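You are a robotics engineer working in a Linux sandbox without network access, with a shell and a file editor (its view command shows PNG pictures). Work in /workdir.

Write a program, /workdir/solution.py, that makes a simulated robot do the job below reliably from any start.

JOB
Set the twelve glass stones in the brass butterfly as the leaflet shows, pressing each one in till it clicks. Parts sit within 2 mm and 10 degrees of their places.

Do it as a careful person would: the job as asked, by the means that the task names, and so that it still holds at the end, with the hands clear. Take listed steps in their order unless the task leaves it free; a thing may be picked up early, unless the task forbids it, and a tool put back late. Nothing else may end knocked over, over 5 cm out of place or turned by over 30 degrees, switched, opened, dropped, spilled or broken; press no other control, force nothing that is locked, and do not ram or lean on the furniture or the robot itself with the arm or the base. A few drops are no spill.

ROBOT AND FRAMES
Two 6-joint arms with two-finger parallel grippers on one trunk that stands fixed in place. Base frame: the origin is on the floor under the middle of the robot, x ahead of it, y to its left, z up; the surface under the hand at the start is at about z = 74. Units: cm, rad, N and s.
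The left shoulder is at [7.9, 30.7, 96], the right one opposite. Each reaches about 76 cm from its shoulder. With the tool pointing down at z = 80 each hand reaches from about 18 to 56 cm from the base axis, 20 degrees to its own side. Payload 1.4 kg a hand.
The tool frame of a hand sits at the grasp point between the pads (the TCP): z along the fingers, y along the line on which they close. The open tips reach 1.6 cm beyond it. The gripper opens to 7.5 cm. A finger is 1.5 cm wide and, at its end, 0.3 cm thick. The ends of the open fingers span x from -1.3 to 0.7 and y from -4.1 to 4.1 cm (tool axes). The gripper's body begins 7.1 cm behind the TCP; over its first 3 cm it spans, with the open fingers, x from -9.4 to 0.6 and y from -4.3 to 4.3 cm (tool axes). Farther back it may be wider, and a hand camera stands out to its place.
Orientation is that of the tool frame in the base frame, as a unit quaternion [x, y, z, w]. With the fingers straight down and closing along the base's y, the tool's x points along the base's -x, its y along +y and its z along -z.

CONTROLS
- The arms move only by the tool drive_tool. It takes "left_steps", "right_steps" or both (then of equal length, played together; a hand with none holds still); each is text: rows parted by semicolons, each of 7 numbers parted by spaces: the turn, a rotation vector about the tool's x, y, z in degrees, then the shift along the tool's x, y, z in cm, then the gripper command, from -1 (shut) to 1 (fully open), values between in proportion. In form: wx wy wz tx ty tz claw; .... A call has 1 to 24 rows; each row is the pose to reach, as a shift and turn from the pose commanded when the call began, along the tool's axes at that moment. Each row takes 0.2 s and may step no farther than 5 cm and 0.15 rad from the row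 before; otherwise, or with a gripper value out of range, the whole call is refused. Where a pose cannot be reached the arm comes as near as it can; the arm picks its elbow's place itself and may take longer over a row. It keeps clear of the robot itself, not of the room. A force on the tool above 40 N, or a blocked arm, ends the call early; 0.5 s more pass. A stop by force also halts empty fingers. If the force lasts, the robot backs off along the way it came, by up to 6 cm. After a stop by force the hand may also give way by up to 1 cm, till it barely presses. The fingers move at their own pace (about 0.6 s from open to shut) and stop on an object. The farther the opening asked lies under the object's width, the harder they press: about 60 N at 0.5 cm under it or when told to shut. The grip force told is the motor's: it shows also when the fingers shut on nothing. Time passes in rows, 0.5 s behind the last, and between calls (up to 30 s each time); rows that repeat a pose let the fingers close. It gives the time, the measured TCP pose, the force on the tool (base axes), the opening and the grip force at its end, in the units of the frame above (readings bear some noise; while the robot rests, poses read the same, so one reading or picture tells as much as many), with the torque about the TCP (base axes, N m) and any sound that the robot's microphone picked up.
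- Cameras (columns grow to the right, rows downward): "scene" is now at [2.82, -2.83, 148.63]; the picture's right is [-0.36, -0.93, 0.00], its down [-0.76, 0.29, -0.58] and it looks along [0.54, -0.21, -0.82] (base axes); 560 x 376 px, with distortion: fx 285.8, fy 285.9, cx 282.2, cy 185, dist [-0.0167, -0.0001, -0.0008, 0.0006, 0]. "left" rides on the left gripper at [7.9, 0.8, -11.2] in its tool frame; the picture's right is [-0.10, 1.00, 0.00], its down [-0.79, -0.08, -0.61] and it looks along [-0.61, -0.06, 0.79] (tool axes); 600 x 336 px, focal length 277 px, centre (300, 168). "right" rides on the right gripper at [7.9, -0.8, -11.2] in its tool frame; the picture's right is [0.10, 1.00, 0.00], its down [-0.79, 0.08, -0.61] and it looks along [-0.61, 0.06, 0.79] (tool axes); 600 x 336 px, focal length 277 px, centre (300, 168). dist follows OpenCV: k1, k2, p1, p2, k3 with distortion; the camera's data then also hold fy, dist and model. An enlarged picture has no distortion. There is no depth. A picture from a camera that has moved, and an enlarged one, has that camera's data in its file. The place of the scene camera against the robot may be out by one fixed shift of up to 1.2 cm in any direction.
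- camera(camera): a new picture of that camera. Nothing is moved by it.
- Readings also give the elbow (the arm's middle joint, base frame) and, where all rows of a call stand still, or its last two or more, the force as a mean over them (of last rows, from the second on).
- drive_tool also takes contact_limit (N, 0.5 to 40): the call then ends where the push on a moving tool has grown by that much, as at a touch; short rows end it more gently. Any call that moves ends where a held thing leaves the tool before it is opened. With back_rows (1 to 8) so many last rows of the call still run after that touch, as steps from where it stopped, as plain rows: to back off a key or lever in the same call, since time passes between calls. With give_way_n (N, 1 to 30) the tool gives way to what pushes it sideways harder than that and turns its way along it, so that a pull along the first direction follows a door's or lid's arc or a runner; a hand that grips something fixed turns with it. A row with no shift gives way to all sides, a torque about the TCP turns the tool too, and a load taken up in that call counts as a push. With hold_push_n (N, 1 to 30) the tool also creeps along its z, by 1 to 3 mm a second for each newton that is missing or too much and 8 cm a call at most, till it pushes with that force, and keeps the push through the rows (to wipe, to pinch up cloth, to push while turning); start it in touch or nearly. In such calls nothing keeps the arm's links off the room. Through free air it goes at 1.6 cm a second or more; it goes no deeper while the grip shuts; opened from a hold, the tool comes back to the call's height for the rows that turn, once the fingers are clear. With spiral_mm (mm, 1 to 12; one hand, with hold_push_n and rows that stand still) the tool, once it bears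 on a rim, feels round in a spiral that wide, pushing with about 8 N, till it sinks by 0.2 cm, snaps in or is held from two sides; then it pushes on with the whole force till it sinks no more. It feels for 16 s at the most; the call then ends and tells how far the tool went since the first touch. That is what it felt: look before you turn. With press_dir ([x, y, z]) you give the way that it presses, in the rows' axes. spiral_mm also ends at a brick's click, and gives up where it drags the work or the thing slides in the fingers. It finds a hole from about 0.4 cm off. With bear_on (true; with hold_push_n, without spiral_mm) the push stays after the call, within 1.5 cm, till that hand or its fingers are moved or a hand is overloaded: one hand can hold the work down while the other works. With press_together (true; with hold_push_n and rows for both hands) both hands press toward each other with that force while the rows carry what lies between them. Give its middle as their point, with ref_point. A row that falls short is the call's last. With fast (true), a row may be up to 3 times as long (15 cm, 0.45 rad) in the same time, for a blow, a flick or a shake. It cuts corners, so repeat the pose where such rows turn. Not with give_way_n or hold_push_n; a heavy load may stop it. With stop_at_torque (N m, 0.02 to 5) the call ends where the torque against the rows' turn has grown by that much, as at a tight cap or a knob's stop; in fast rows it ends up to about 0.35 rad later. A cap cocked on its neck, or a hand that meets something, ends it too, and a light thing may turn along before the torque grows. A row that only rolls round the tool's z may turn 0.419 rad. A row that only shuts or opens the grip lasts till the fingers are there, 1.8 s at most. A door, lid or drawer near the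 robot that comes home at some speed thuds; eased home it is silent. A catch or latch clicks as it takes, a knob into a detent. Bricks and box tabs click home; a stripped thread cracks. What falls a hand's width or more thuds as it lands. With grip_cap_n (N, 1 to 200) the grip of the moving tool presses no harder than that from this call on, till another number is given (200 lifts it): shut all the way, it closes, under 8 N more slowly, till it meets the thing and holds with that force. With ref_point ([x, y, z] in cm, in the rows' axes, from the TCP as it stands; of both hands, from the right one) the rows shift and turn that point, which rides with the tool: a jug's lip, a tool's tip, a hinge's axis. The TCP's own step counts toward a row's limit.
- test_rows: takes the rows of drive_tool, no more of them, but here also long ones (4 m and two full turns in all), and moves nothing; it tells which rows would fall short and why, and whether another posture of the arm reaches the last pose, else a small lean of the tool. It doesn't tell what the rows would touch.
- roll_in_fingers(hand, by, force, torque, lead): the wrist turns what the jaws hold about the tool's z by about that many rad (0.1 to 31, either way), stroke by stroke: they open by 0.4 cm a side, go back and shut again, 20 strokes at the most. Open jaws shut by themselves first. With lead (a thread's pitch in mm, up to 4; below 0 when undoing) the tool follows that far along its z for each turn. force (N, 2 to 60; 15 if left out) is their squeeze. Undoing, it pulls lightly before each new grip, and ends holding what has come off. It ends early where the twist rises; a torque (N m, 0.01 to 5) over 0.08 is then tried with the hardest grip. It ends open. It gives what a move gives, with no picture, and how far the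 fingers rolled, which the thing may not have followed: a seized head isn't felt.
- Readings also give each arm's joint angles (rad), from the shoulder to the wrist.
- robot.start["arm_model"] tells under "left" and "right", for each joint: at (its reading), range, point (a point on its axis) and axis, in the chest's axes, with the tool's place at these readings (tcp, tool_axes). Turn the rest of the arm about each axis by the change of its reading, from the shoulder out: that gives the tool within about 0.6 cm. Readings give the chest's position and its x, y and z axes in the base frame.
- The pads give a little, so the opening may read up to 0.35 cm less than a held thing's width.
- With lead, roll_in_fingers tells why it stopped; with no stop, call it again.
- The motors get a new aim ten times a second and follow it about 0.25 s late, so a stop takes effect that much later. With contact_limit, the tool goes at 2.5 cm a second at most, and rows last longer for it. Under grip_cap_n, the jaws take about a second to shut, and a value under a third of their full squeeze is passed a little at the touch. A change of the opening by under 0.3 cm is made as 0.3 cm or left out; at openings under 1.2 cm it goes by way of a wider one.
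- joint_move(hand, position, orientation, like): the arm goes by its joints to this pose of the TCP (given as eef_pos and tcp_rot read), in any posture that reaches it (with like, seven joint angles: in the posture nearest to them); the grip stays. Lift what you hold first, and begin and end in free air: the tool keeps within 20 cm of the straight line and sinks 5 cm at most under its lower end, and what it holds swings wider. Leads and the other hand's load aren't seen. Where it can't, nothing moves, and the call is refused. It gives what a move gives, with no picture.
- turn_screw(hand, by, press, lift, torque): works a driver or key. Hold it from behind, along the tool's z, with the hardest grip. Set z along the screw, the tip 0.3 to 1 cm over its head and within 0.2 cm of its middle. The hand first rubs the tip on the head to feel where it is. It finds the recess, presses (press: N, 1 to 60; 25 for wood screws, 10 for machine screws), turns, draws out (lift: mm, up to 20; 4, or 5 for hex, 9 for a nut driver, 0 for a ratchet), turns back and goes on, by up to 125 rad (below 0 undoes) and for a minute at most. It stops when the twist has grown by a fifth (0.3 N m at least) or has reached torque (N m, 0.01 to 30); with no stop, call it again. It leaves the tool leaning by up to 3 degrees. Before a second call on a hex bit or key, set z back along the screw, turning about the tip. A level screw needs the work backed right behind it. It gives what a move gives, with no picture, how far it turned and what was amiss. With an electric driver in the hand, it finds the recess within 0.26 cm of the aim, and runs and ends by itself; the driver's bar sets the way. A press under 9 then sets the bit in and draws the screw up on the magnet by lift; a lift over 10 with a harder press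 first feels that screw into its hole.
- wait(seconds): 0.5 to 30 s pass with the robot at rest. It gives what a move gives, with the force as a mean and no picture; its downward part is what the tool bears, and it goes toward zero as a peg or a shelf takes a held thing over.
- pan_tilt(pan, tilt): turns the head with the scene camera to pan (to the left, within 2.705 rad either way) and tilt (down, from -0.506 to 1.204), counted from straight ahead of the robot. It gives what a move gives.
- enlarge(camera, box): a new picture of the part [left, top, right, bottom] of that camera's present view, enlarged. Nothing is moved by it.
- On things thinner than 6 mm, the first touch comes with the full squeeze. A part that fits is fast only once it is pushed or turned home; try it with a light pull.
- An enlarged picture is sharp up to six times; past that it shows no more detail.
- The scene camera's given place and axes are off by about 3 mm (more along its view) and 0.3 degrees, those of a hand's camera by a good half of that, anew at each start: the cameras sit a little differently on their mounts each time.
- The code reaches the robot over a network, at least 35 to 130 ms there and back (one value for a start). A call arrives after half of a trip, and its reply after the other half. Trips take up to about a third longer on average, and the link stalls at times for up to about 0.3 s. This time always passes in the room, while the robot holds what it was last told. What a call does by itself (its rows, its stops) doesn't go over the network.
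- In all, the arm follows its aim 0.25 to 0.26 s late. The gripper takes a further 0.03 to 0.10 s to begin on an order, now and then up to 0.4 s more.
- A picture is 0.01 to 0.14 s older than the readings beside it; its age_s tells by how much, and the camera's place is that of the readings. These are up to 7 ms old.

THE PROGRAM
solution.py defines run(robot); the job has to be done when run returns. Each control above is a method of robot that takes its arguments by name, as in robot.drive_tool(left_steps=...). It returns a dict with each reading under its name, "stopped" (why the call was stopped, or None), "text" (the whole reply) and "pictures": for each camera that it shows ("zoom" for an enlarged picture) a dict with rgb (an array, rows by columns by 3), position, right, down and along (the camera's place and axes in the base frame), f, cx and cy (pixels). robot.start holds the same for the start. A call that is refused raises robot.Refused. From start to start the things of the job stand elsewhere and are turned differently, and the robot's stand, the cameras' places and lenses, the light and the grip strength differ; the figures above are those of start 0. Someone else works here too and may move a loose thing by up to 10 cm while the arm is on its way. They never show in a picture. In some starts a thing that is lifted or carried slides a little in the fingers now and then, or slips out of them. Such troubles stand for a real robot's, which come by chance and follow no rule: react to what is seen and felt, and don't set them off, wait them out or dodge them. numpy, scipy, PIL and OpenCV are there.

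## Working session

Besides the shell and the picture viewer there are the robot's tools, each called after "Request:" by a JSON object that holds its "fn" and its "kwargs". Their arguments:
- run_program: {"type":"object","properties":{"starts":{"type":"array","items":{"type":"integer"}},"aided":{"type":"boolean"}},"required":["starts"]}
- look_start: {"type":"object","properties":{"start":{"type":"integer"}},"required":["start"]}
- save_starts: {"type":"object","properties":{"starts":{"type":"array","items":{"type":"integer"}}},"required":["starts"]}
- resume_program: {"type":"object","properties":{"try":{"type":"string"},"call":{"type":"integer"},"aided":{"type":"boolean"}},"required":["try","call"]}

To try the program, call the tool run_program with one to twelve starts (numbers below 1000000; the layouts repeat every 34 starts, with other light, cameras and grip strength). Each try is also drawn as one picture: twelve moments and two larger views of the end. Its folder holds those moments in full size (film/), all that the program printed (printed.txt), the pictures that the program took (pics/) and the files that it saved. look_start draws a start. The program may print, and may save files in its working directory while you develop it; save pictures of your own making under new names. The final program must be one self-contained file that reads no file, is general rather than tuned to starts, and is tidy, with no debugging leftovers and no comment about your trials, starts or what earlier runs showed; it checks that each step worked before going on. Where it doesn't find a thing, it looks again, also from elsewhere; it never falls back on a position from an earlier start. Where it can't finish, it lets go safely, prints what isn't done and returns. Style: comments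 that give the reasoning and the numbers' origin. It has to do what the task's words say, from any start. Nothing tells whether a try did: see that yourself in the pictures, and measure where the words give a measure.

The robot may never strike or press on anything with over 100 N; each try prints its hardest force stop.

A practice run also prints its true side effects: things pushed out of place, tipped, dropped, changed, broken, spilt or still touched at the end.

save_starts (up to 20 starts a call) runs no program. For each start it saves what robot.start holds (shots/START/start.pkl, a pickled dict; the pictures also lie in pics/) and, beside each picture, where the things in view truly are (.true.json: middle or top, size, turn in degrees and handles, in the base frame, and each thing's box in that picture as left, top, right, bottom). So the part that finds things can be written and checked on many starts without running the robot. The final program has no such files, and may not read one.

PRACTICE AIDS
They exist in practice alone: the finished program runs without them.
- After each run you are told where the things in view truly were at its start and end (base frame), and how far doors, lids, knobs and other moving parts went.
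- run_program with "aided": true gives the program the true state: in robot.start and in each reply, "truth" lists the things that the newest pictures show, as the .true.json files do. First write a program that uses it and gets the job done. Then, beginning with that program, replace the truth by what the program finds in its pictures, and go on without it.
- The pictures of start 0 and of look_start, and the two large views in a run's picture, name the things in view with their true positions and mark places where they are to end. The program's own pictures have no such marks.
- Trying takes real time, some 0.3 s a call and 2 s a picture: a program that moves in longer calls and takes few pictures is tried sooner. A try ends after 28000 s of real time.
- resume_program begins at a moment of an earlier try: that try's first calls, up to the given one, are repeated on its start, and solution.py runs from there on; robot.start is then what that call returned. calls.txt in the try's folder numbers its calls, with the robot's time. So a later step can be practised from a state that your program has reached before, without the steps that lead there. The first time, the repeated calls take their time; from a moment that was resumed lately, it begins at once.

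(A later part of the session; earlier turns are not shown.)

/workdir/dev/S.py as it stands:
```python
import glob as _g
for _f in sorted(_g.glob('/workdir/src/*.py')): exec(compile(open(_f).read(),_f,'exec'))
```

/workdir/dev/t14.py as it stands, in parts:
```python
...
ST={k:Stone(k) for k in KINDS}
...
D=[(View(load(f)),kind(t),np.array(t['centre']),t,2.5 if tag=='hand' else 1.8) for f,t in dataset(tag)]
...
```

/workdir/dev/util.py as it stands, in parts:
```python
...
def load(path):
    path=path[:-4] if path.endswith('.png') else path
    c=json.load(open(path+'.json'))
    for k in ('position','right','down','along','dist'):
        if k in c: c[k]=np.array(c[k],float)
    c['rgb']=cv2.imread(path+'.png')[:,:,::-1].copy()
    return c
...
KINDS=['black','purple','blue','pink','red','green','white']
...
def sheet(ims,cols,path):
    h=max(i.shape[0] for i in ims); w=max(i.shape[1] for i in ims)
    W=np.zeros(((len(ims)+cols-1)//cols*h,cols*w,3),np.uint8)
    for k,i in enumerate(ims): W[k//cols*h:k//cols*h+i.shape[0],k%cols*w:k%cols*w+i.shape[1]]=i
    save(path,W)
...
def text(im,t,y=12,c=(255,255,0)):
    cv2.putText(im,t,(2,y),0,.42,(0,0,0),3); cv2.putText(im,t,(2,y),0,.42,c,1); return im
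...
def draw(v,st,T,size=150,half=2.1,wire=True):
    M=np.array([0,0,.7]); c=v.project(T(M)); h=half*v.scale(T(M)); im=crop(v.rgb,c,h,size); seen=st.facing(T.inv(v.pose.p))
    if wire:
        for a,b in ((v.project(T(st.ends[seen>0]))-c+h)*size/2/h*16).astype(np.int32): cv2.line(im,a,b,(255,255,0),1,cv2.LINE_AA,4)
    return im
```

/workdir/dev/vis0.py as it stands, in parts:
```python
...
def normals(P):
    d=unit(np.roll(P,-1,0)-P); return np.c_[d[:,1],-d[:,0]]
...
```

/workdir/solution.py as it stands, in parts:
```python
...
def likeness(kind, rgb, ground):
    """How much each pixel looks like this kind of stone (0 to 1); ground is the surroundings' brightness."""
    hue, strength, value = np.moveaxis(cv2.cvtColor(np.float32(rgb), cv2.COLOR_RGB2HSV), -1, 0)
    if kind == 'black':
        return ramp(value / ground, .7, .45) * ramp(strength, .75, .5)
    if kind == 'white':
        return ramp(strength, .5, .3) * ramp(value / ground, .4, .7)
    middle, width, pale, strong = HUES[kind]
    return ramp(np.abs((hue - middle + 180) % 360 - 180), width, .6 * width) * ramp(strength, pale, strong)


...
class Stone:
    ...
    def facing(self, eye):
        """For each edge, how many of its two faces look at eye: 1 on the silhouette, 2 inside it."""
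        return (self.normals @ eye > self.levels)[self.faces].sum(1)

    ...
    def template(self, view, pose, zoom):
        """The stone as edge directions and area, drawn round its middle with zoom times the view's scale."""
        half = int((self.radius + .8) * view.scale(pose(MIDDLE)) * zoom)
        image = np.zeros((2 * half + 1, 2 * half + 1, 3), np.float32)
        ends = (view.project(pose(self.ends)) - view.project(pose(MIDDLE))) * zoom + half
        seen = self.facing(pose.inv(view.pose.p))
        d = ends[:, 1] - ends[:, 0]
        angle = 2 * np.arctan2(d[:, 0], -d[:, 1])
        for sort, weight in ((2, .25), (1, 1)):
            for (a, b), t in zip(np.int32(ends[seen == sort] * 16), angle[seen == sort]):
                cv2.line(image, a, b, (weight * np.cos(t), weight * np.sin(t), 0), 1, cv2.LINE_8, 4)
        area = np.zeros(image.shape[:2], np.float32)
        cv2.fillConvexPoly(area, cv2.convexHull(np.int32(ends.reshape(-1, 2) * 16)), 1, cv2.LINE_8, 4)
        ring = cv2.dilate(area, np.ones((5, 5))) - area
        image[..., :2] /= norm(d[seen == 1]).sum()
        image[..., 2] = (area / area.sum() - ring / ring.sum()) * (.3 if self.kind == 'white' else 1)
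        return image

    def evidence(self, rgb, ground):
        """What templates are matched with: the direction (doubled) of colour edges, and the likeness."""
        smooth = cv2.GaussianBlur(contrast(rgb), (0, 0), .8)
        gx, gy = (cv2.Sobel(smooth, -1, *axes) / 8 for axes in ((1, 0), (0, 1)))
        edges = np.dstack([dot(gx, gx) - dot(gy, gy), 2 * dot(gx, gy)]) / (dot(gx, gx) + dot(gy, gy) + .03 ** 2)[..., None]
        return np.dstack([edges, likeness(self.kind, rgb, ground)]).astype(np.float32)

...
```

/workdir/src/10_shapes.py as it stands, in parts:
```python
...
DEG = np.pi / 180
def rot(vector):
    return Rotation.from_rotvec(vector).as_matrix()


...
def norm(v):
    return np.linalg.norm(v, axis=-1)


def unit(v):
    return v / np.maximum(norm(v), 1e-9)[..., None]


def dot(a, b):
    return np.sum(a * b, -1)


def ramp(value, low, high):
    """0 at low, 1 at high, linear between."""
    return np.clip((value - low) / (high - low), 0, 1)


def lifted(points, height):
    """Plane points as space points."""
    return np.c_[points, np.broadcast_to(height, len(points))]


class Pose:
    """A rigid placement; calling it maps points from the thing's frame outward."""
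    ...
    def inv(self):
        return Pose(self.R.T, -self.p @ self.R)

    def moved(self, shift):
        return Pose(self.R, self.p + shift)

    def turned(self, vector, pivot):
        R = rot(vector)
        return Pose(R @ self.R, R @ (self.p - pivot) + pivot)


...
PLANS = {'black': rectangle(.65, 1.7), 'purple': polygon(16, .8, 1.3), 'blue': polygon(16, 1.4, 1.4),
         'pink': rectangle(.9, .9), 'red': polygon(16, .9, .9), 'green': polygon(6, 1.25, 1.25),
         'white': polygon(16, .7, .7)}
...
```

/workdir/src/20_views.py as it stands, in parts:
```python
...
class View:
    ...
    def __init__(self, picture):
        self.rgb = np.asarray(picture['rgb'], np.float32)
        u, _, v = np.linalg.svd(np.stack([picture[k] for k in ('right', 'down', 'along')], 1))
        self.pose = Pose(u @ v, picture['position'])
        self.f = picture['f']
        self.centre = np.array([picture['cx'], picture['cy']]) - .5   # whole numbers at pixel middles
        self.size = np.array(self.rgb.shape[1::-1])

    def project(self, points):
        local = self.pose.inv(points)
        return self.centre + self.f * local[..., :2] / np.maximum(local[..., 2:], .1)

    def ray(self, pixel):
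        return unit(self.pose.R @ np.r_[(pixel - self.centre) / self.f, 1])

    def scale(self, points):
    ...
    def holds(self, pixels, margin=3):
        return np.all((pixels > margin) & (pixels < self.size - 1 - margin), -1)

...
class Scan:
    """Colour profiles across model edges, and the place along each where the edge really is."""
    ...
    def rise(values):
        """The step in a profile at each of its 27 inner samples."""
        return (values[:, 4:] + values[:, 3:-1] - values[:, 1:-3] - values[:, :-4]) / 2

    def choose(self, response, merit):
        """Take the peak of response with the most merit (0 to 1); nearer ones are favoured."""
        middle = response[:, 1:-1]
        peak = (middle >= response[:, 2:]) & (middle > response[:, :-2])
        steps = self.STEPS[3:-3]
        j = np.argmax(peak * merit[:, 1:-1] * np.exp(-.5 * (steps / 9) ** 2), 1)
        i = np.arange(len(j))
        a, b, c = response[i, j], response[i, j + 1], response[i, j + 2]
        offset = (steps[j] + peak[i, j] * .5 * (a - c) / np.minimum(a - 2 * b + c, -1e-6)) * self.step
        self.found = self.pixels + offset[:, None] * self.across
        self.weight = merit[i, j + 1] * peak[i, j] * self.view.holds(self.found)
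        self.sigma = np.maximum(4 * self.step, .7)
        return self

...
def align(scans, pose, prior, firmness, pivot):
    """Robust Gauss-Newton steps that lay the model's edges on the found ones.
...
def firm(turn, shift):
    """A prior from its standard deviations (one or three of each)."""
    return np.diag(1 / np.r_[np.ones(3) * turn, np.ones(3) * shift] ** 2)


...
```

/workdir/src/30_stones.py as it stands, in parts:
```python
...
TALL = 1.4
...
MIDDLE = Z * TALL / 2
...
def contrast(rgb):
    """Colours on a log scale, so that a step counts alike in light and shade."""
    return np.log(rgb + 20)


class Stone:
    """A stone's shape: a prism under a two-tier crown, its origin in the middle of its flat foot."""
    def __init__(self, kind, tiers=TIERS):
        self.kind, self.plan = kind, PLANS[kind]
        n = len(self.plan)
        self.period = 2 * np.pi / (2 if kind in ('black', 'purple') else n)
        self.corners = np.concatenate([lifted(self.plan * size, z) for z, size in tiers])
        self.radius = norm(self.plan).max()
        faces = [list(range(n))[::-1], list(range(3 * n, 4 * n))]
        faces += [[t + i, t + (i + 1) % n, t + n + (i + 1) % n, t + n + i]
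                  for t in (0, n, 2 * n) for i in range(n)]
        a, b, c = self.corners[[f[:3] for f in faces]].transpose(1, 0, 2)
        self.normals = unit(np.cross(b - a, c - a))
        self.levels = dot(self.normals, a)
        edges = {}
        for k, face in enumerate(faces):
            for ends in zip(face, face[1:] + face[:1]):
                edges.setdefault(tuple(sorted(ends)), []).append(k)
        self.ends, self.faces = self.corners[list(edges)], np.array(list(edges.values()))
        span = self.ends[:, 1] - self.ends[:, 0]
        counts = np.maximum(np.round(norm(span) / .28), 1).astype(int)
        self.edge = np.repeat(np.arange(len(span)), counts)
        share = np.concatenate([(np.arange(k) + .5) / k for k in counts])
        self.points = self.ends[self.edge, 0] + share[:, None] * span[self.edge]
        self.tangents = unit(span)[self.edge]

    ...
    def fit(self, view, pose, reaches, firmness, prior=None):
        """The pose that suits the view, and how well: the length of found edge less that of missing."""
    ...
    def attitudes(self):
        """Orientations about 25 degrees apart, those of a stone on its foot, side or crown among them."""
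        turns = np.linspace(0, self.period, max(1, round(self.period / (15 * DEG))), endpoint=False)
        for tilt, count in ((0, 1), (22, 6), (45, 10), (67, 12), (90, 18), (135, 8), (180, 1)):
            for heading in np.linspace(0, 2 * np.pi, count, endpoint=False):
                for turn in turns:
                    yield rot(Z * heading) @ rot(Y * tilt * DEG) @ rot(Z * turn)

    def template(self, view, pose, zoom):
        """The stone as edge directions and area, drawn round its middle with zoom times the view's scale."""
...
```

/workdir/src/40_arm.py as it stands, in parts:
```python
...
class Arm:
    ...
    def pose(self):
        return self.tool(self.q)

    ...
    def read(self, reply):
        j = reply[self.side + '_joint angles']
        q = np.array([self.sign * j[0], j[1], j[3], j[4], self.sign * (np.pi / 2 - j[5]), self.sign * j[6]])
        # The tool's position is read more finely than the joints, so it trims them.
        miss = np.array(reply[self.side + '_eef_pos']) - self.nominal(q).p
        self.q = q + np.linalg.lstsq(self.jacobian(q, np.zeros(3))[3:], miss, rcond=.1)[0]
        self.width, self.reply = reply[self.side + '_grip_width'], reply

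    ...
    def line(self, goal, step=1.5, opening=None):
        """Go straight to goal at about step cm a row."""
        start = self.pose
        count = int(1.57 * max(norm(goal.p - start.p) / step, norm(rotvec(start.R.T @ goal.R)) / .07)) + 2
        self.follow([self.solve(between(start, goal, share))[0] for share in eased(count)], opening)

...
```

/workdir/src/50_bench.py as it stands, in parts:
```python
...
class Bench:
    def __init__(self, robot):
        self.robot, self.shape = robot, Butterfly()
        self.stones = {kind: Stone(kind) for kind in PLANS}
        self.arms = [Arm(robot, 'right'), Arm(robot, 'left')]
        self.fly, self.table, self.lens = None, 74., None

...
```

View /workdir/v/a.png

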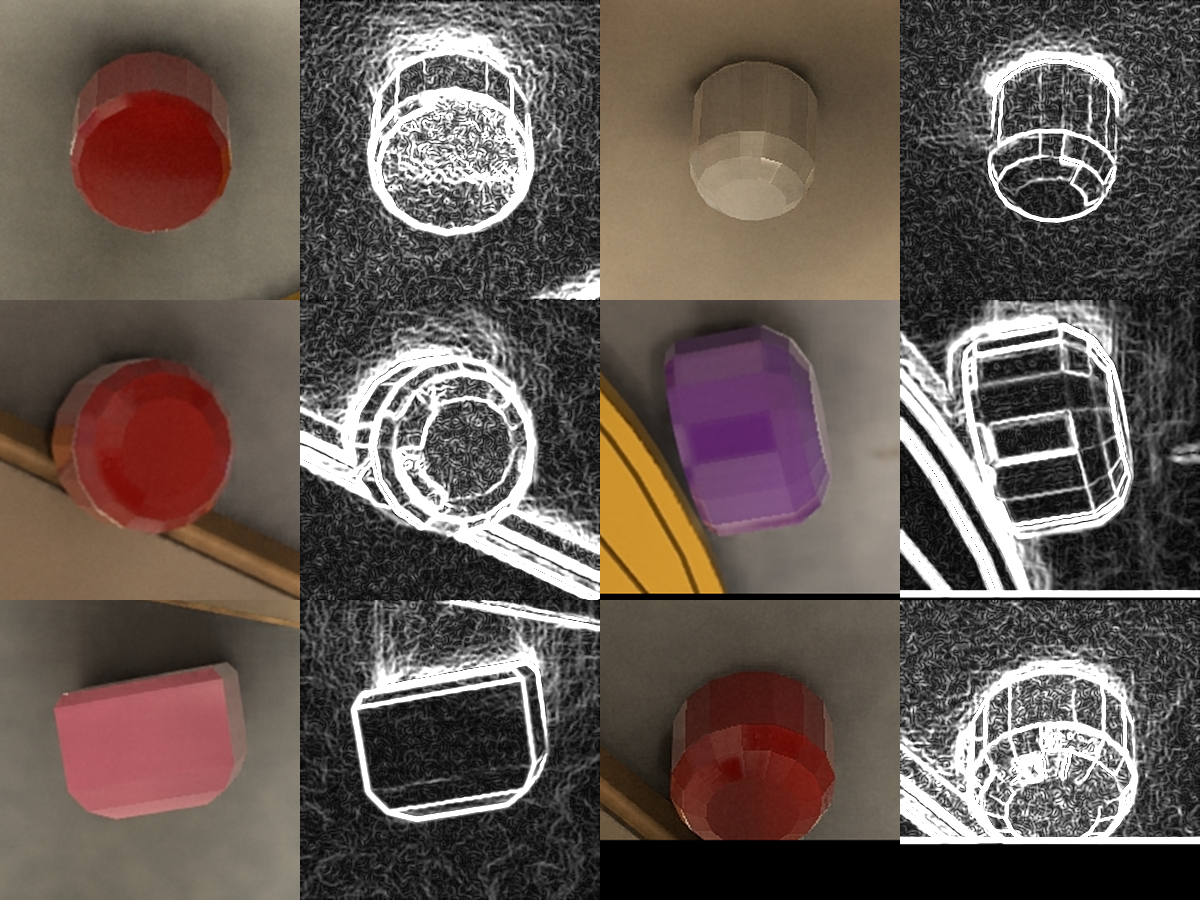

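```bash
cd /workdir && python3 - <<'EOF'
import re
s=open('src/30_stones.py').read()
s=s.replace("""        faces = [list(range(n))[::-1], list(range(3 * n, 4 * n))]
        faces += [[t + i, t + (i + 1) % n, t + n + (i + 1) % n, t + n + i]
                  for t in (0, n, 2 * n) for i in range(n)]""","""        top = len(self.corners) - n
        faces = [list(range(n))[::-1], list(range(top, top + n))]
        faces += [[t + i, t + (i + 1) % n, t + n + (i + 1) % n, t + n + i]
                  for t in range(0, top, n) for i in range(n)]""")
s=s.replace("return np.log(rgb + 20)","return np.log(rgb + 20)")
open('src/30_stones.py','w').write(s)
EOF
cat > dev/t16.py <<'EOF'
import sys; sys.argv=['','hand']+sys.argv[1:]
exec(open('dev/t14.py').read().split('def job')[0])
out=pickle.load(open('dev/fit_hand.pkl','rb'))
G=[(v,k,Pose(o[0],o[1])) for (v,k,P,t,w),o in zip(D,out) if abs(o[3]-t['tilt'])<5 and o[2]>.6]
def job(k):
    g=[[v,T] for v,kk,T in G if kk==k][:16]
    def mkst(x): return Stone(k,[(0,x[0]),(x[1],1),(x[2],1),(x[3],x[4]),(1.4,x[5])])
    def ev(x,keep=False):
        st=mkst(x); tot=0
        for a in g:
            T,sc,_=st.fit(a[0],a[1],(.1,.07,.05),firm(.15,[1,1,1])); tot+=sc
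            if keep: a[1]=T
        return tot/len(g)
    x=np.array([.88,.12,.95,1.225,.845,.563]); best=ev(x,True)
    for d in (.04,.02,.02,.01,.01):
        for i in range(6):
            for s in (-1,1):
                y=x.copy(); y[i]+=s*d; e=ev(y)
                if e>best: best,x=e,y; break
        best=ev(x,True)
    return k,len(g),x,best,np.mean([a[1].R[:,2]@unit((a[1].p-a[0].pose.p)*[1,1,0]) for a in g if a[1].R[2,2]>.99])/DEG
from multiprocessing import Pool
for r in Pool(2).map(job,KINDS): print(*r)
EOF
time OMP_NUM_THREADS=1 python3 dev/t16.py
```

```text
black 14 [0.93  0.12  0.98  1.225 0.835 0.563] 0.8916841609361615 0.9296248651947042
purple 10 [0.87  0.14  0.99  1.255 0.865 0.543] 1.100156051387825 1.8789294581474782
blue 16 [0.81  0.13  1.01  1.235 0.845 0.563] 1.223392788686722 0.7409457849126909
pink 16 [0.88  0.14  0.98  1.235 0.835 0.563] 0.9915747361406919 1.2084450433070872
red 14 [0.84  0.09  0.99  1.225 0.845 0.563] 1.2147265780011514 -0.2036982776819311
green 16 [0.89  0.13  0.99  1.235 0.835 0.563] 1.0882188655193221 0.7025819068574026
white 16 [0.84  0.1   1.03  1.235 0.825 0.553] 1.22868423568684 -0.6483151053662186
real	0m16.551s
user	0m28.458s
sys	0m0.324s
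```

```bash
cd /workdir && sed -i 's/^TIERS = .*/TIERS = [(0, .88), (.14, 1), (.98, 1), (1.23, .84), (TALL, .56)]/' src/30_stones.py && cat >> dev/new_stone.py <<'EOF'
OFF=float(os.environ.get('OFF',20)); GAIN=(OFF+90)/110
def contrast(rgb): return GAIN*np.log(rgb+OFF)
S.contrast=contrast
WI=float(os.environ.get('WI',1))
EOF
for o in 20 60; do OFF=$o OMP_NUM_THREADS=1 python3 dev/t14.py hand; done
```

```text
62.93184685707092 153
10
black [0.28 0.46 0.83 1.01] margin [-0.11  0.01  0.16  0.32]
purple [0.19 0.41 1.08 1.2 ] margin [-0.19  0.    0.34  0.48]
blue [0.38 0.95 1.2  1.38] margin [0.01 0.39 0.44 0.48]
pink [0.66 0.83 0.99 1.15] margin [0.25 0.28 0.33 0.4 ]
red [0.7  0.8  1.14 1.47] margin [-0.66 -0.14  0.3   0.42]
green [0.32 0.74 1.04 1.17] margin [-0.14  0.19  0.29  0.4 ]
white [0.79 0.91 1.19 1.39] margin [-0.49  0.13  0.28  0.33]
64.34861660003662 153
8
black [0.33 0.49 0.87 1.04] margin [-0.05  0.07  0.17  0.34]
purple [0.21 0.39 1.1  1.22] margin [-0.19  0.    0.34  0.5 ]
blue [0.44 0.98 1.22 1.37] margin [-0.12  0.41  0.44  0.5 ]
pink [0.68 0.85 1.01 1.16] margin [0.25 0.29 0.34 0.4 ]
red [0.65 0.87 1.21 1.49] margin [-0.65 -0.05  0.34  0.44]
green [0.42 0.82 1.05 1.19] margin [-0.1   0.27  0.31  0.41]
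white [0.79 0.93 1.2  1.4 ] margin [-0.49  0.11  0.27  0.36]
```

View /workdir/v/a.png

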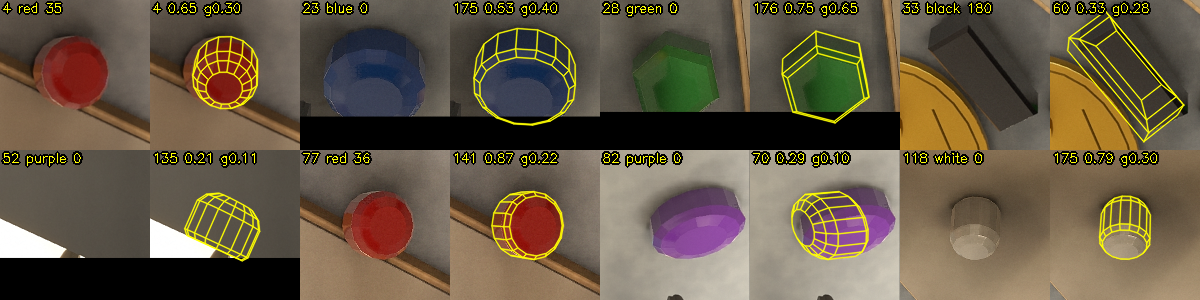

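```bash
cd /workdir && cat >> dev/new_stone.py <<'EOF'
def _guesses(self, view, near, within, fineness):
    scale, pixel = view.scale(near), view.project(near)
    zoom = fineness / scale
    side = 2 * int((within + self.radius + .85) * fineness) + 3
    warp = np.c_[np.eye(2) * zoom, side // 2 - pixel * zoom]
    patch = cv2.warpAffine(cv2.GaussianBlur(view.rgb, (0, 0), .35 / zoom), warp, (side, side), borderMode=cv2.BORDER_REPLICATE)
    evidence = self.evidence(patch, np.percentile(patch.max(-1), 60))
    groups = {}
    for R in self.attitudes():
        match = cv2.matchTemplate(evidence, self.template(view, Pose(R, near - R @ MIDDLE), zoom), cv2.TM_CCORR)
        _, best, _, place = cv2.minMaxLoc(match)
        ray = view.ray(pixel + (np.array(place) - len(match) // 2) / zoom)
        middle = view.pose.p + ray * (near[2] - view.pose.p[2]) / ray[2]
        groups.setdefault(round(R[2, 2], 2), []).append((best, Pose(R, middle - R @ MIDDLE)))
    return [pose for group in groups.values() for _, pose in sorted(group, key=lambda guess: -guess[0])[:3]]
def _find(self, view, near, within, all=False):
    merit = lambda fit: -fit[1] - .03 * (fit[0].R[2, 2] > .995)
    fits = []
    for fineness in (12, 20):
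        for pose in _guesses(self, view, near, within, fineness):
            tilt = .03 if abs(pose.R[2, 2]) > .999 else .15
            for reaches in ((.3, .21, .15, .1, .07), (.15, .1, .07)):
                fits.append(self.fit(view, pose, reaches, firm([tilt, tilt, .15], [1, 1, .5])))
        fits.sort(key=merit)
        near, within = fits[0][0](MIDDLE), .35
    for _ in range(2):
        for pose, _, _ in fits[:2]:
            tries = [pose.turned(.12 * turn, pose(MIDDLE)) for turn in np.r_[np.eye(3), -np.eye(3)]]
            tries += [pose @ Pose(rot(np.pi * axis), TALL * Z) for axis in (X, Y)] + [pose @ Pose(rot(Z * self.period / 2))]
            fits += [self.fit(view, p, (.15, .1, .07, .07), firm(.15, [1, 1, .5])) for p in tries]
        fits.sort(key=merit)
    return fits if all else fits[0]
Stone.find=_find
EOF
for o in 60; do OFF=$o OMP_NUM_THREADS=1 python3 dev/t14.py hand; done
```

```text
134.3253402709961 153
8
black [0.42 0.62 0.89 1.04] margin [-0.34 -0.16  0.18  0.38]
purple [0.36 0.91 1.12 1.25] margin [-0.25  0.34  0.45  0.47]
blue [0.89 1.   1.22 1.37] margin [0.41 0.42 0.43 0.49]
pink [0.72 0.86 1.01 1.16] margin [0.18 0.27 0.31 0.39]
red [0.89 0.97 1.23 1.49] margin [0.16 0.25 0.36 0.42]
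green [0.26 0.83 1.05 1.19] margin [-0.1   0.26  0.3   0.38]
white [0.8  0.98 1.24 1.4 ] margin [0.04 0.16 0.24 0.33]
```

View /workdir/v/a.png

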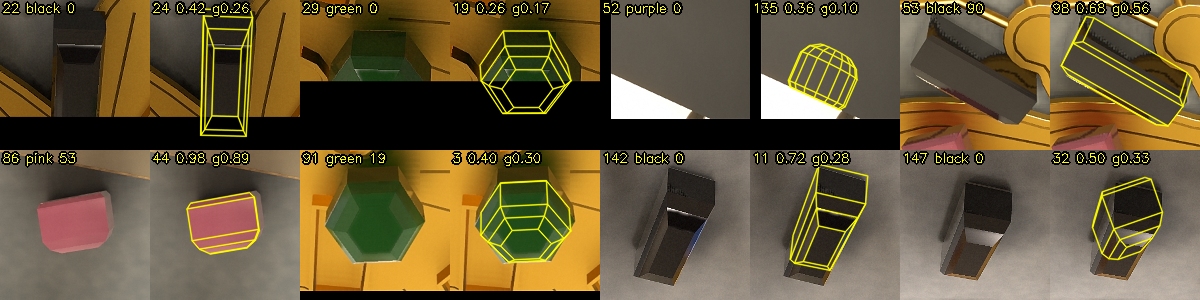

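```bash
cd /workdir && cat > dev/t15.py <<'EOF'
import sys; sys.argv=['','hand']+sys.argv[1:]
exec(open('dev/t14.py').read().split('def job')[0])
ims=[]
for i in map(int,sys.argv[2:]):
    v,k,P,t,w=D[i]; st=ST[k]; G=[g for g in _guesses(st,v,P,w,12) if abs(np.arccos(np.clip(g.R[2,2],-1,1))/DEG-t['tilt'])<12][:2]
    for g in G:
        ims.append(draw(v,st,g,230,2.3))
        for reaches in ((.3,.21),(.3, .21, .15, .1, .07)):
            T,sc,scan=st.fit(v,g,reaches,firm([.03,.03,.15],[1,1,.5])); im=draw(v,st,T,230,2.3)
            c=v.project(T(MIDDLE)); h=2.3*v.scale(T(MIDDLE))
            for u,ww in zip((scan.found-c+h)*115/h,scan.weight): cv2.circle(im,tuple((u*16).astype(int)),int(8+30*ww),(255,0,0),-1,cv2.LINE_AA,4)
            ims.append(text(im,'%.2f dz %.2f'%(sc,T.p[2]-g.p[2])))
sheet(ims,6,'v/a.png')
EOF
OFF=60 python3 dev/t15.py 142 147 91
```

```text
(no output)
```

View /workdir/v/a.png

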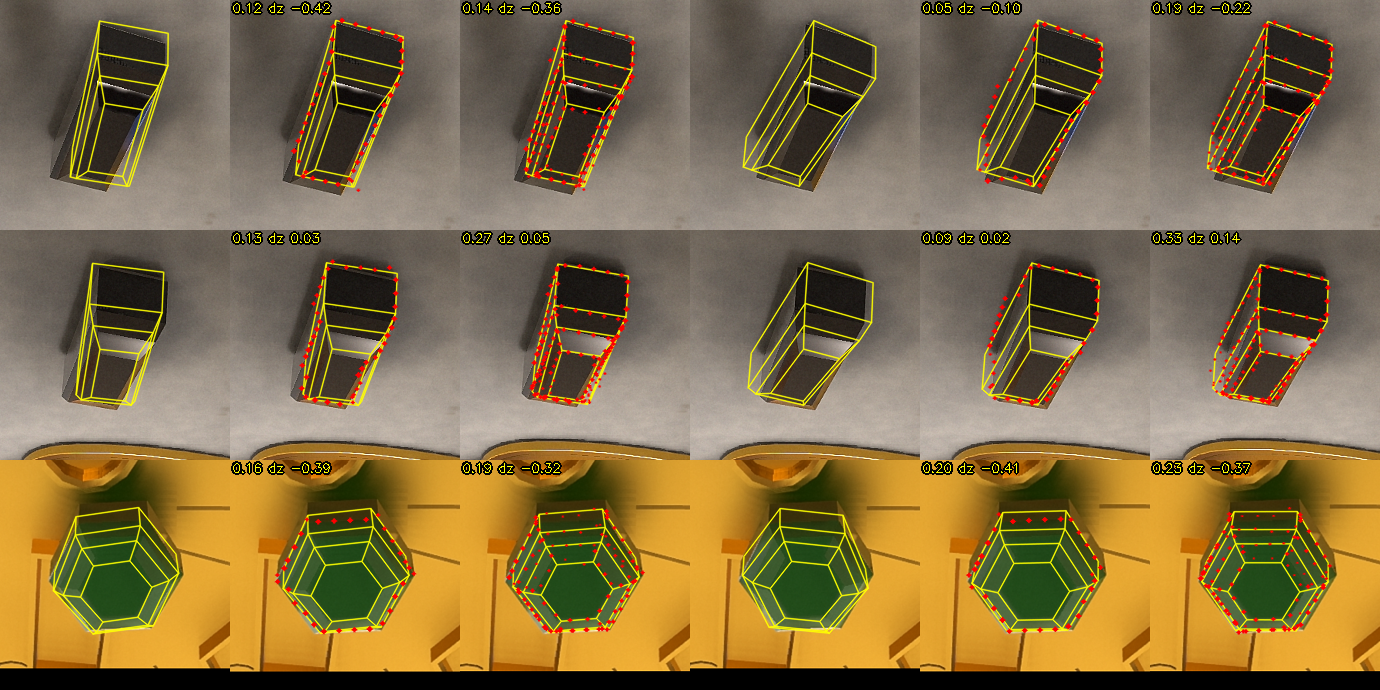

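```bash
cd /workdir && cat >> dev/new_stone.py <<'EOF'
def _att(self):
    turns = np.linspace(0, self.period, round(self.period / (11 * DEG)), endpoint=False)
    for tilt, count in ((0, 1), (16, 6), (32, 10), (50, 12), (70, 14), (90, 20), (135, 8), (180, 1)):
        for heading in np.linspace(0, 2 * np.pi, count, endpoint=False):
            tipped = rot(Z * heading) @ rot(Y * tilt * DEG)
            for turn in turns:
                yield tipped @ rot(Z * turn)
Stone.attitudes=_att
def _find(self, view, near, within, all=False):
    merit = lambda fit: -fit[1] - .03 * (fit[0].R[2, 2] > .995)
    fits, chance = [], np.random.default_rng(0)
    loose = firm(.15, [1, 1, .5])
    for fineness in (12, 20):
        for pose in _guesses(self, view, near, within, fineness):
            fits += [self.fit(view, pose, reaches, loose) for reaches in ((.3, .21, .15, .1, .07), (.15, .1, .07))]
        for i in range(40):
            fits.sort(key=merit)
            pose = fits[chance.integers(1 + (40 - i) // 5)][0]
            if i % 5 == 4:
                pose = pose @ Pose(rot(np.pi * (X, Y)[i % 2]), TALL * Z)
            shift = view.pose.R @ chance.normal(0, [.07, .07, .5])
            fits.append(self.fit(view, pose.turned(chance.normal(0, .1, 3), pose(MIDDLE)).moved(shift), (.18, .12, .08, .07), loose))
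        fits.sort(key=merit)
        near, within = fits[0][0](MIDDLE) * [1,1,1], .35
    return fits if all else fits[0]
Stone.find=_find
EOF
for o in 60; do OFF=$o OMP_NUM_THREADS=1 python3 dev/t14.py hand; done
```

```text
206.79959559440613 153
4
black [0.41 0.64 0.91 1.04] margin [-0.26  0.03  0.18  0.32]
purple [0.33 0.91 1.12 1.25] margin [-0.19  0.32  0.4   0.44]
blue [0.89 1.   1.21 1.38] margin [0.25 0.4  0.43 0.46]
pink [0.71 0.83 1.03 1.16] margin [-0.01  0.2   0.28  0.36]
red [0.65 0.93 1.28 1.49] margin [-0.14  0.22  0.34  0.39]
green [0.38 0.85 1.05 1.19] margin [0.02 0.26 0.31 0.35]
white [0.83 0.98 1.25 1.4 ] margin [0.04 0.17 0.24 0.32]
```

View /workdir/v/a.png

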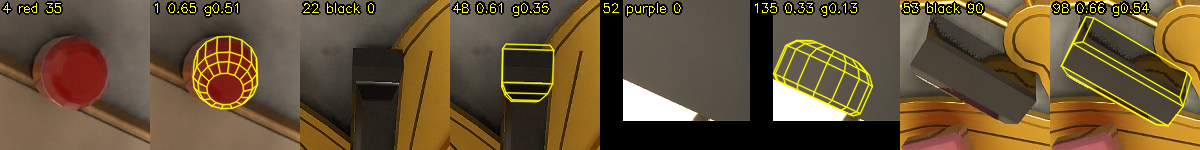

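```bash
cd /workdir && rm dev/new_stone.py && cat > src/30_stones.py <<'EOF'


# ---------------------------------------------------------------- seeing the stones

# Every stone has the same profile, measured in close pictures: (height, share of the full plan).
TALL = 1.4
TIERS = [(0, .88), (.14, 1), (.98, 1), (1.23, .84), (TALL, .56)]
MIDDLE = Z * TALL / 2
# Hue and its spread (degrees), then the saturations between which a pixel comes to count as coloured.
HUES = {'blue': (222, 32, .2, .4), 'purple': (290, 40, .15, .3), 'pink': (343, 26, .18, .3),
        'red': (0, 20, .4, .55), 'green': (120, 55, .18, .33)}


def likeness(kind, rgb, ground):
    """How much each pixel looks like this kind of stone (0 to 1); ground is the surroundings' brightness."""
    hue, strength, value = np.moveaxis(cv2.cvtColor(np.float32(rgb), cv2.COLOR_RGB2HSV), -1, 0)
    if kind == 'black':
        return ramp(value / ground, .7, .45) * ramp(strength, .75, .5)
    if kind == 'white':
        return ramp(strength, .5, .3) * ramp(value / ground, .4, .7)
    middle, width, pale, strong = HUES[kind]
    return ramp(np.abs((hue - middle + 180) % 360 - 180), width, .6 * width) * ramp(strength, pale, strong)


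def contrast(rgb):
    """Colours on a log scale, so that a step counts alike in light and shade; the offset tames the grain."""
    return 1.36 * np.log(rgb + 60)


class Shape:
    """A stone's shape, its origin in the middle of its flat foot, and the ways to find it in a view.

    Glass takes on the look of its surroundings, so the pose comes from the edges between facets.
    """

    def __init__(self, kind):
        self.kind, self.plan = kind, PLANS[kind]
        n = len(self.plan)
        self.period = 2 * np.pi / (2 if kind in ('black', 'purple') else n)
        self.twins = [Pose(rot(Z * turn)) for turn in np.arange(0, 6.28, self.period)]
        self.corners = np.concatenate([lifted(self.plan * size, z) for z, size in TIERS])
        self.radius = norm(self.plan).max()
        top = len(self.corners) - n
        faces = [list(range(n))[::-1], list(range(top, top + n))]
        faces += [[t + i, t + (i + 1) % n, t + n + (i + 1) % n, t + n + i]
                  for t in range(0, top, n) for i in range(n)]
        a, b, c = self.corners[[f[:3] for f in faces]].transpose(1, 0, 2)
        self.normals = unit(np.cross(b - a, c - a))
        self.levels = dot(self.normals, a)
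        edges = {}
        for k, face in enumerate(faces):
            for ends in zip(face, face[1:] + face[:1]):
                edges.setdefault(tuple(sorted(ends)), []).append(k)
        self.ends, self.faces = self.corners[list(edges)], np.array(list(edges.values()))
        span = self.ends[:, 1] - self.ends[:, 0]
        counts = np.maximum(np.round(norm(span) / .28), 1).astype(int)
        self.edge = np.repeat(np.arange(len(span)), counts)
        share = np.concatenate([(np.arange(k) + .5) / k for k in counts])
        self.points = self.ends[self.edge, 0] + share[:, None] * span[self.edge]
        self.tangents = unit(span)[self.edge]

    def facing(self, eye):
        """For each edge, how many of its two faces look at eye: 1 on the silhouette, 2 inside it."""
        return (self.normals @ eye > self.levels)[self.faces].sum(1)

    def scan(self, view, pose, reach, shown):
        seen = self.facing(pose.inv(view.pose.p))[self.edge]
        keep = (seen == 1 if reach > .2 else seen > 0) & shown   # from afar, inner edges only mislead
        outward = self.normals[self.faces[self.edge[keep]]].sum(1)
        scan = Scan(view, pose, self.points[keep], self.tangents[keep], outward, reach)
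        scan.silhouette = seen[keep] == 1
        step = norm(Scan.rise(contrast(scan.colours)))
        like = likeness(self.kind, scan.colours, view.ground)
        inside = np.maximum.accumulate(like[:, ::-1], 1)[:, ::-1]
        bounds = .5 + .5 * inside[:, :-4] - .4 * like[:, 4:] * (self.kind != 'white')
        return scan.choose(step, ramp(step, .02, .2) ** .5 * np.where(scan.silhouette[:, None], bounds, .6))

    def fit(self, view, pose, reaches, firmness, shown=True):
        """The pose near this one that suits the view, and a score: about 1 if true, under 0.4 by chance.

        The score is the edge strength right on the model's edges less that beside them.
        """
        prior = pose
        for reach in reaches:
            pose = align([self.scan(view, pose, reach, shown)], pose, prior, firmness, MIDDLE)
        scan = self.scan(view, pose, .12, shown)
        merit = np.maximum(scan.merit[:, 1:-1], .8 * np.maximum(scan.merit[:, 2:], scan.merit[:, :-2]))
        gain = merit[:, 12] - merit[:, np.r_[4:9, 16:21]].mean(1)
        return pose, np.sum(gain * view.holds(scan.pixels)) / max(scan.silhouette.sum(), 8)

    def attitudes(self):
        """Orientations by their tilt, close enough together for a fit to do the rest."""
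        turns = np.linspace(0, self.period, round(self.period / (11 * DEG)), endpoint=False)
        for tilt, count in ((0, 1), (16, 6), (32, 10), (50, 12), (70, 14), (90, 20), (135, 8), (180, 1)):
            yield [rot(Z * heading) @ rot(Y * tilt * DEG) @ rot(Z * turn)
                   for heading in np.linspace(0, 2 * np.pi, count, endpoint=False) for turn in turns]

    def template(self, view, pose, zoom):
        """The stone as edge directions and area, drawn round its middle with zoom times the view's scale."""
        half = int((self.radius + .8) * view.scale(pose(MIDDLE)) * zoom)
        image = np.zeros((2 * half + 1, 2 * half + 1, 3), np.float32)
        ends = (view.project(pose(self.ends)) - view.project(pose(MIDDLE))) * zoom + half
        seen = self.facing(pose.inv(view.pose.p))
        d = ends[:, 1] - ends[:, 0]
        angle = 2 * np.arctan2(d[:, 0], -d[:, 1])
        for sort, weight in ((2, .25), (1, 1)):
            for (a, b), t in zip(np.int32(ends[seen == sort] * 16), angle[seen == sort]):
                cv2.line(image, a, b, (weight * np.cos(t), weight * np.sin(t), 0), 1, cv2.LINE_8, 4)
        area = np.zeros(image.shape[:2], np.float32)
        cv2.fillConvexPoly(area, cv2.convexHull(np.int32(ends.reshape(-1, 2) * 16)), 1, cv2.LINE_8, 4)
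        ring = cv2.dilate(area, np.ones((5, 5))) - area
        image[..., :2] /= norm(d[seen == 1]).sum()
        image[..., 2] = (area / area.sum() - ring / ring.sum()) * (.3 if self.kind == 'white' else 1)
        return image

    def evidence(self, rgb):
        """What templates are matched with: the direction (doubled) of colour edges, and the likeness."""
        smooth = cv2.GaussianBlur(contrast(rgb), (0, 0), .8)
        gx, gy = (cv2.Sobel(smooth, -1, *axes) / 8 for axes in ((1, 0), (0, 1)))
        power = dot(gx, gx) + dot(gy, gy) + .03 ** 2
        return np.dstack([(dot(gx, gx) - dot(gy, gy)) / power, 2 * dot(gx, gy) / power,
                          likeness(self.kind, rgb, np.percentile(rgb.max(-1), 60))]).astype(np.float32)

    def guesses(self, view, near, within, fineness):
        """The three best template matches of each tilt, at fineness pixels a cm."""
        pixel, zoom = view.project(near), fineness / view.scale(near)
        side = 2 * int((within + self.radius + .85) * fineness) + 3
        warp = np.c_[np.eye(2) * zoom, side // 2 - pixel * zoom]
        evidence = self.evidence(cv2.warpAffine(cv2.GaussianBlur(view.rgb, (0, 0), .35 / zoom), warp,
                                                (side, side), borderMode=cv2.BORDER_REPLICATE))
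        for attitudes in self.attitudes():
            matches = []
            for R in attitudes:
                template = self.template(view, Pose(R, near - R @ MIDDLE), zoom)
                match = cv2.matchTemplate(evidence, template, cv2.TM_CCORR)
                _, best, _, place = cv2.minMaxLoc(match)
                middle = view.on_level(pixel + (np.array(place) - len(match) // 2) / zoom, near[2])
                matches.append((best, Pose(R, middle - R @ MIDDLE)))
            yield from (pose for _, pose in sorted(matches, key=lambda match: -match[0])[:3])

    def find(self, view, near, within):
        """The pose and score of a stone whose middle is within so many cm of near, however it lies.

        Reflections make many false fits, so the best ones are shaken and turned over to see if they hold.
        """
        def rank(fit):
            return -fit[1] - .03 * (fit[0].R[2, 2] > .995)

        fits, chance, loose = [], np.random.default_rng(0), firm(.15, [1, 1, .5])
        for fineness in (12, 20):
            for pose in self.guesses(view, near, within, fineness):
                fits += [self.fit(view, pose, reaches, loose) for reaches in ((.3, .21, .15, .1, .07), (.15, .1, .07))]
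            for i in range(40):
                pose = sorted(fits, key=rank)[chance.integers(1 + (40 - i) // 5)][0]
                if i % 5 == 4:
                    pose = pose @ Pose(rot(np.pi * (X, Y)[i % 2]), TALL * Z)
                pose = pose.turned(chance.normal(0, .1, 3), pose(MIDDLE))
                pose = pose.moved(view.pose.R @ chance.normal(0, [.07, .07, .5]))
                fits.append(self.fit(view, pose, (.18, .12, .08, .07), loose))
            near, within = min(fits, key=rank)[0](MIDDLE), .35
        return min(fits, key=rank)
EOF
python3 - <<'EOF'
s=open('/workdir/src/20_views.py').read()
s=s.replace("""        self.size = np.array(self.rgb.shape[1::-1])
""","""        self.size = np.array(self.rgb.shape[1::-1])
        self.ground = np.percentile(self.rgb[::8, ::8].max(-1), 60)
""")
s=s.replace("""    def ray(self, pixel):
        return unit(self.pose.R @ np.r_[(pixel - self.centre) / self.f, 1])
""","""    def on_level(self, pixel, height):
        \"\"\"The point at this height that the pixel shows.\"\"\"
        ray = self.pose.R @ np.r_[(pixel - self.centre) / self.f, 1]
        return self.pose.p + ray * (height - self.pose.p[2]) / min(ray[2], -.05)
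""")
s=s.replace("""        self.sigma = np.maximum(4 * self.step, .7)""","""        self.merit, self.sigma = merit, np.maximum(4 * self.step, .7)""")
open('/workdir/src/20_views.py','w').write(s)
EOF
sed -i 's/Stone(kind)/Shape(kind)/' src/50_bench.py; grep -n "out of reach" -r runs/009_start9/printed.txt runs/010_start9/printed.txt | head -5 | cut -c1-400; python3 - <<'EOF'
import pickle
for d in ('009_start9','010_start9'):
    L=pickle.load(open(f'/workdir/runs/{d}/log.pkl','rb'))
    for l in L:
        if 'reach' in l[2].get('text','') and l[0]=='drive_tool': print(l[2].keys()); print(l[2]['text']); break
EOF
```

```text
runs/010_start9/printed.txt:6:   >> 111 ["right hand out of reach, approached as far as the arm can: row 11 (row 11: the arm would meet the robot's body; short by 0.8 cm and 0.087 rad)"]
runs/010_start9/printed.txt:7:   >> 112 ["right hand out of reach, approached as far as the arm can: row 3 (row 3: the arm would meet the robot's body; short by 0.6 cm and 0.052 rad)"]
runs/010_start9/printed.txt:8:   >> 121 ["right hand out of reach, approached as far as the arm can: row 4 (row 4: the arm would meet the robot's body; short by 1.2 cm and 0.035 rad)"]
runs/010_start9/printed.txt:9:   >> 122 ["right hand out of reach, approached as far as the arm can: row 1 (row 1: the arm would meet the robot's body; short by 3.1 cm and 0.105 rad)"]
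runs/010_start9/printed.txt:10:   >> 123 ["right hand out of reach, approached as far as the arm can: row 1 (row 1: the arm would meet the robot's body; short by 4.2 cm and 0.105 rad)"]
dict_keys(['stopped', 'text', 'time_s', 'left_eef_pos', 'left_tcp_rot', 'left_force', 'left_wrist_torque', 'left_grip_width', 'left_finger_force', 'left_joint angles', 'left_elbow', 'right_eef_pos', 'right_tcp_rot', 'right_force', 'right_wrist_torque', 'right_grip_width', 'right_finger_force', 'right_joint angles', 'right_elbow', 'right hand out of reach, approached as far as the arm can', "right joints allow a turn about the tool's z of", 'chest position', 'chest axes', 'head pan, tilt', 'truth'])
time_s: 160.4
left_eef_pos: [17.89, 55.2, 97.91]
left_tcp_rot: [-0.528, 0.849, -0.001, -0.002]
left_force: [-0.1, 0.1, 0.6]
left_wrist_torque: [0.0, -0.02, 0.04]
left_grip_width: 7.49
left_finger_force: 0.1
left_joint angles: [-1.127, 0.197, 0.0, 1.611, 1.339, 1.571, -0.016]
left_elbow: [9.11, 36.51, 121.91]
right_eef_pos: [29.46, -35.72, 81.11]
right_tcp_rot: [0.045, 0.966, -0.021, 0.255]
right_force: [3.1, 0.4, -0.1]
right_wrist_torque: [0.01, 0.05, 0.01]
right_grip_width: 7.49
right_finger_force: 0.1
right_joint angles: [-0.255, -0.134, 0.0, 2.738, 0.024, 1.51, -0.145]
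right_elbow: [4.48, -29.62, 122.2]
right hand out of reach, approached as far as the arm can: row 11 (row 11: the arm would meet the robot's body; short by 0.8 cm and 0.087 rad)
right joints allow a turn about the tool's z of: [2.443, -2.094]
chest position: [0.0, 0.0, 96.01]
chest axes: [[1.0, 0.0, 0.0], [0.0, 1.0, 0.0], [0.0, 0.0, 1.0]]
head pan, tilt: [-0.218, 1.0]
```

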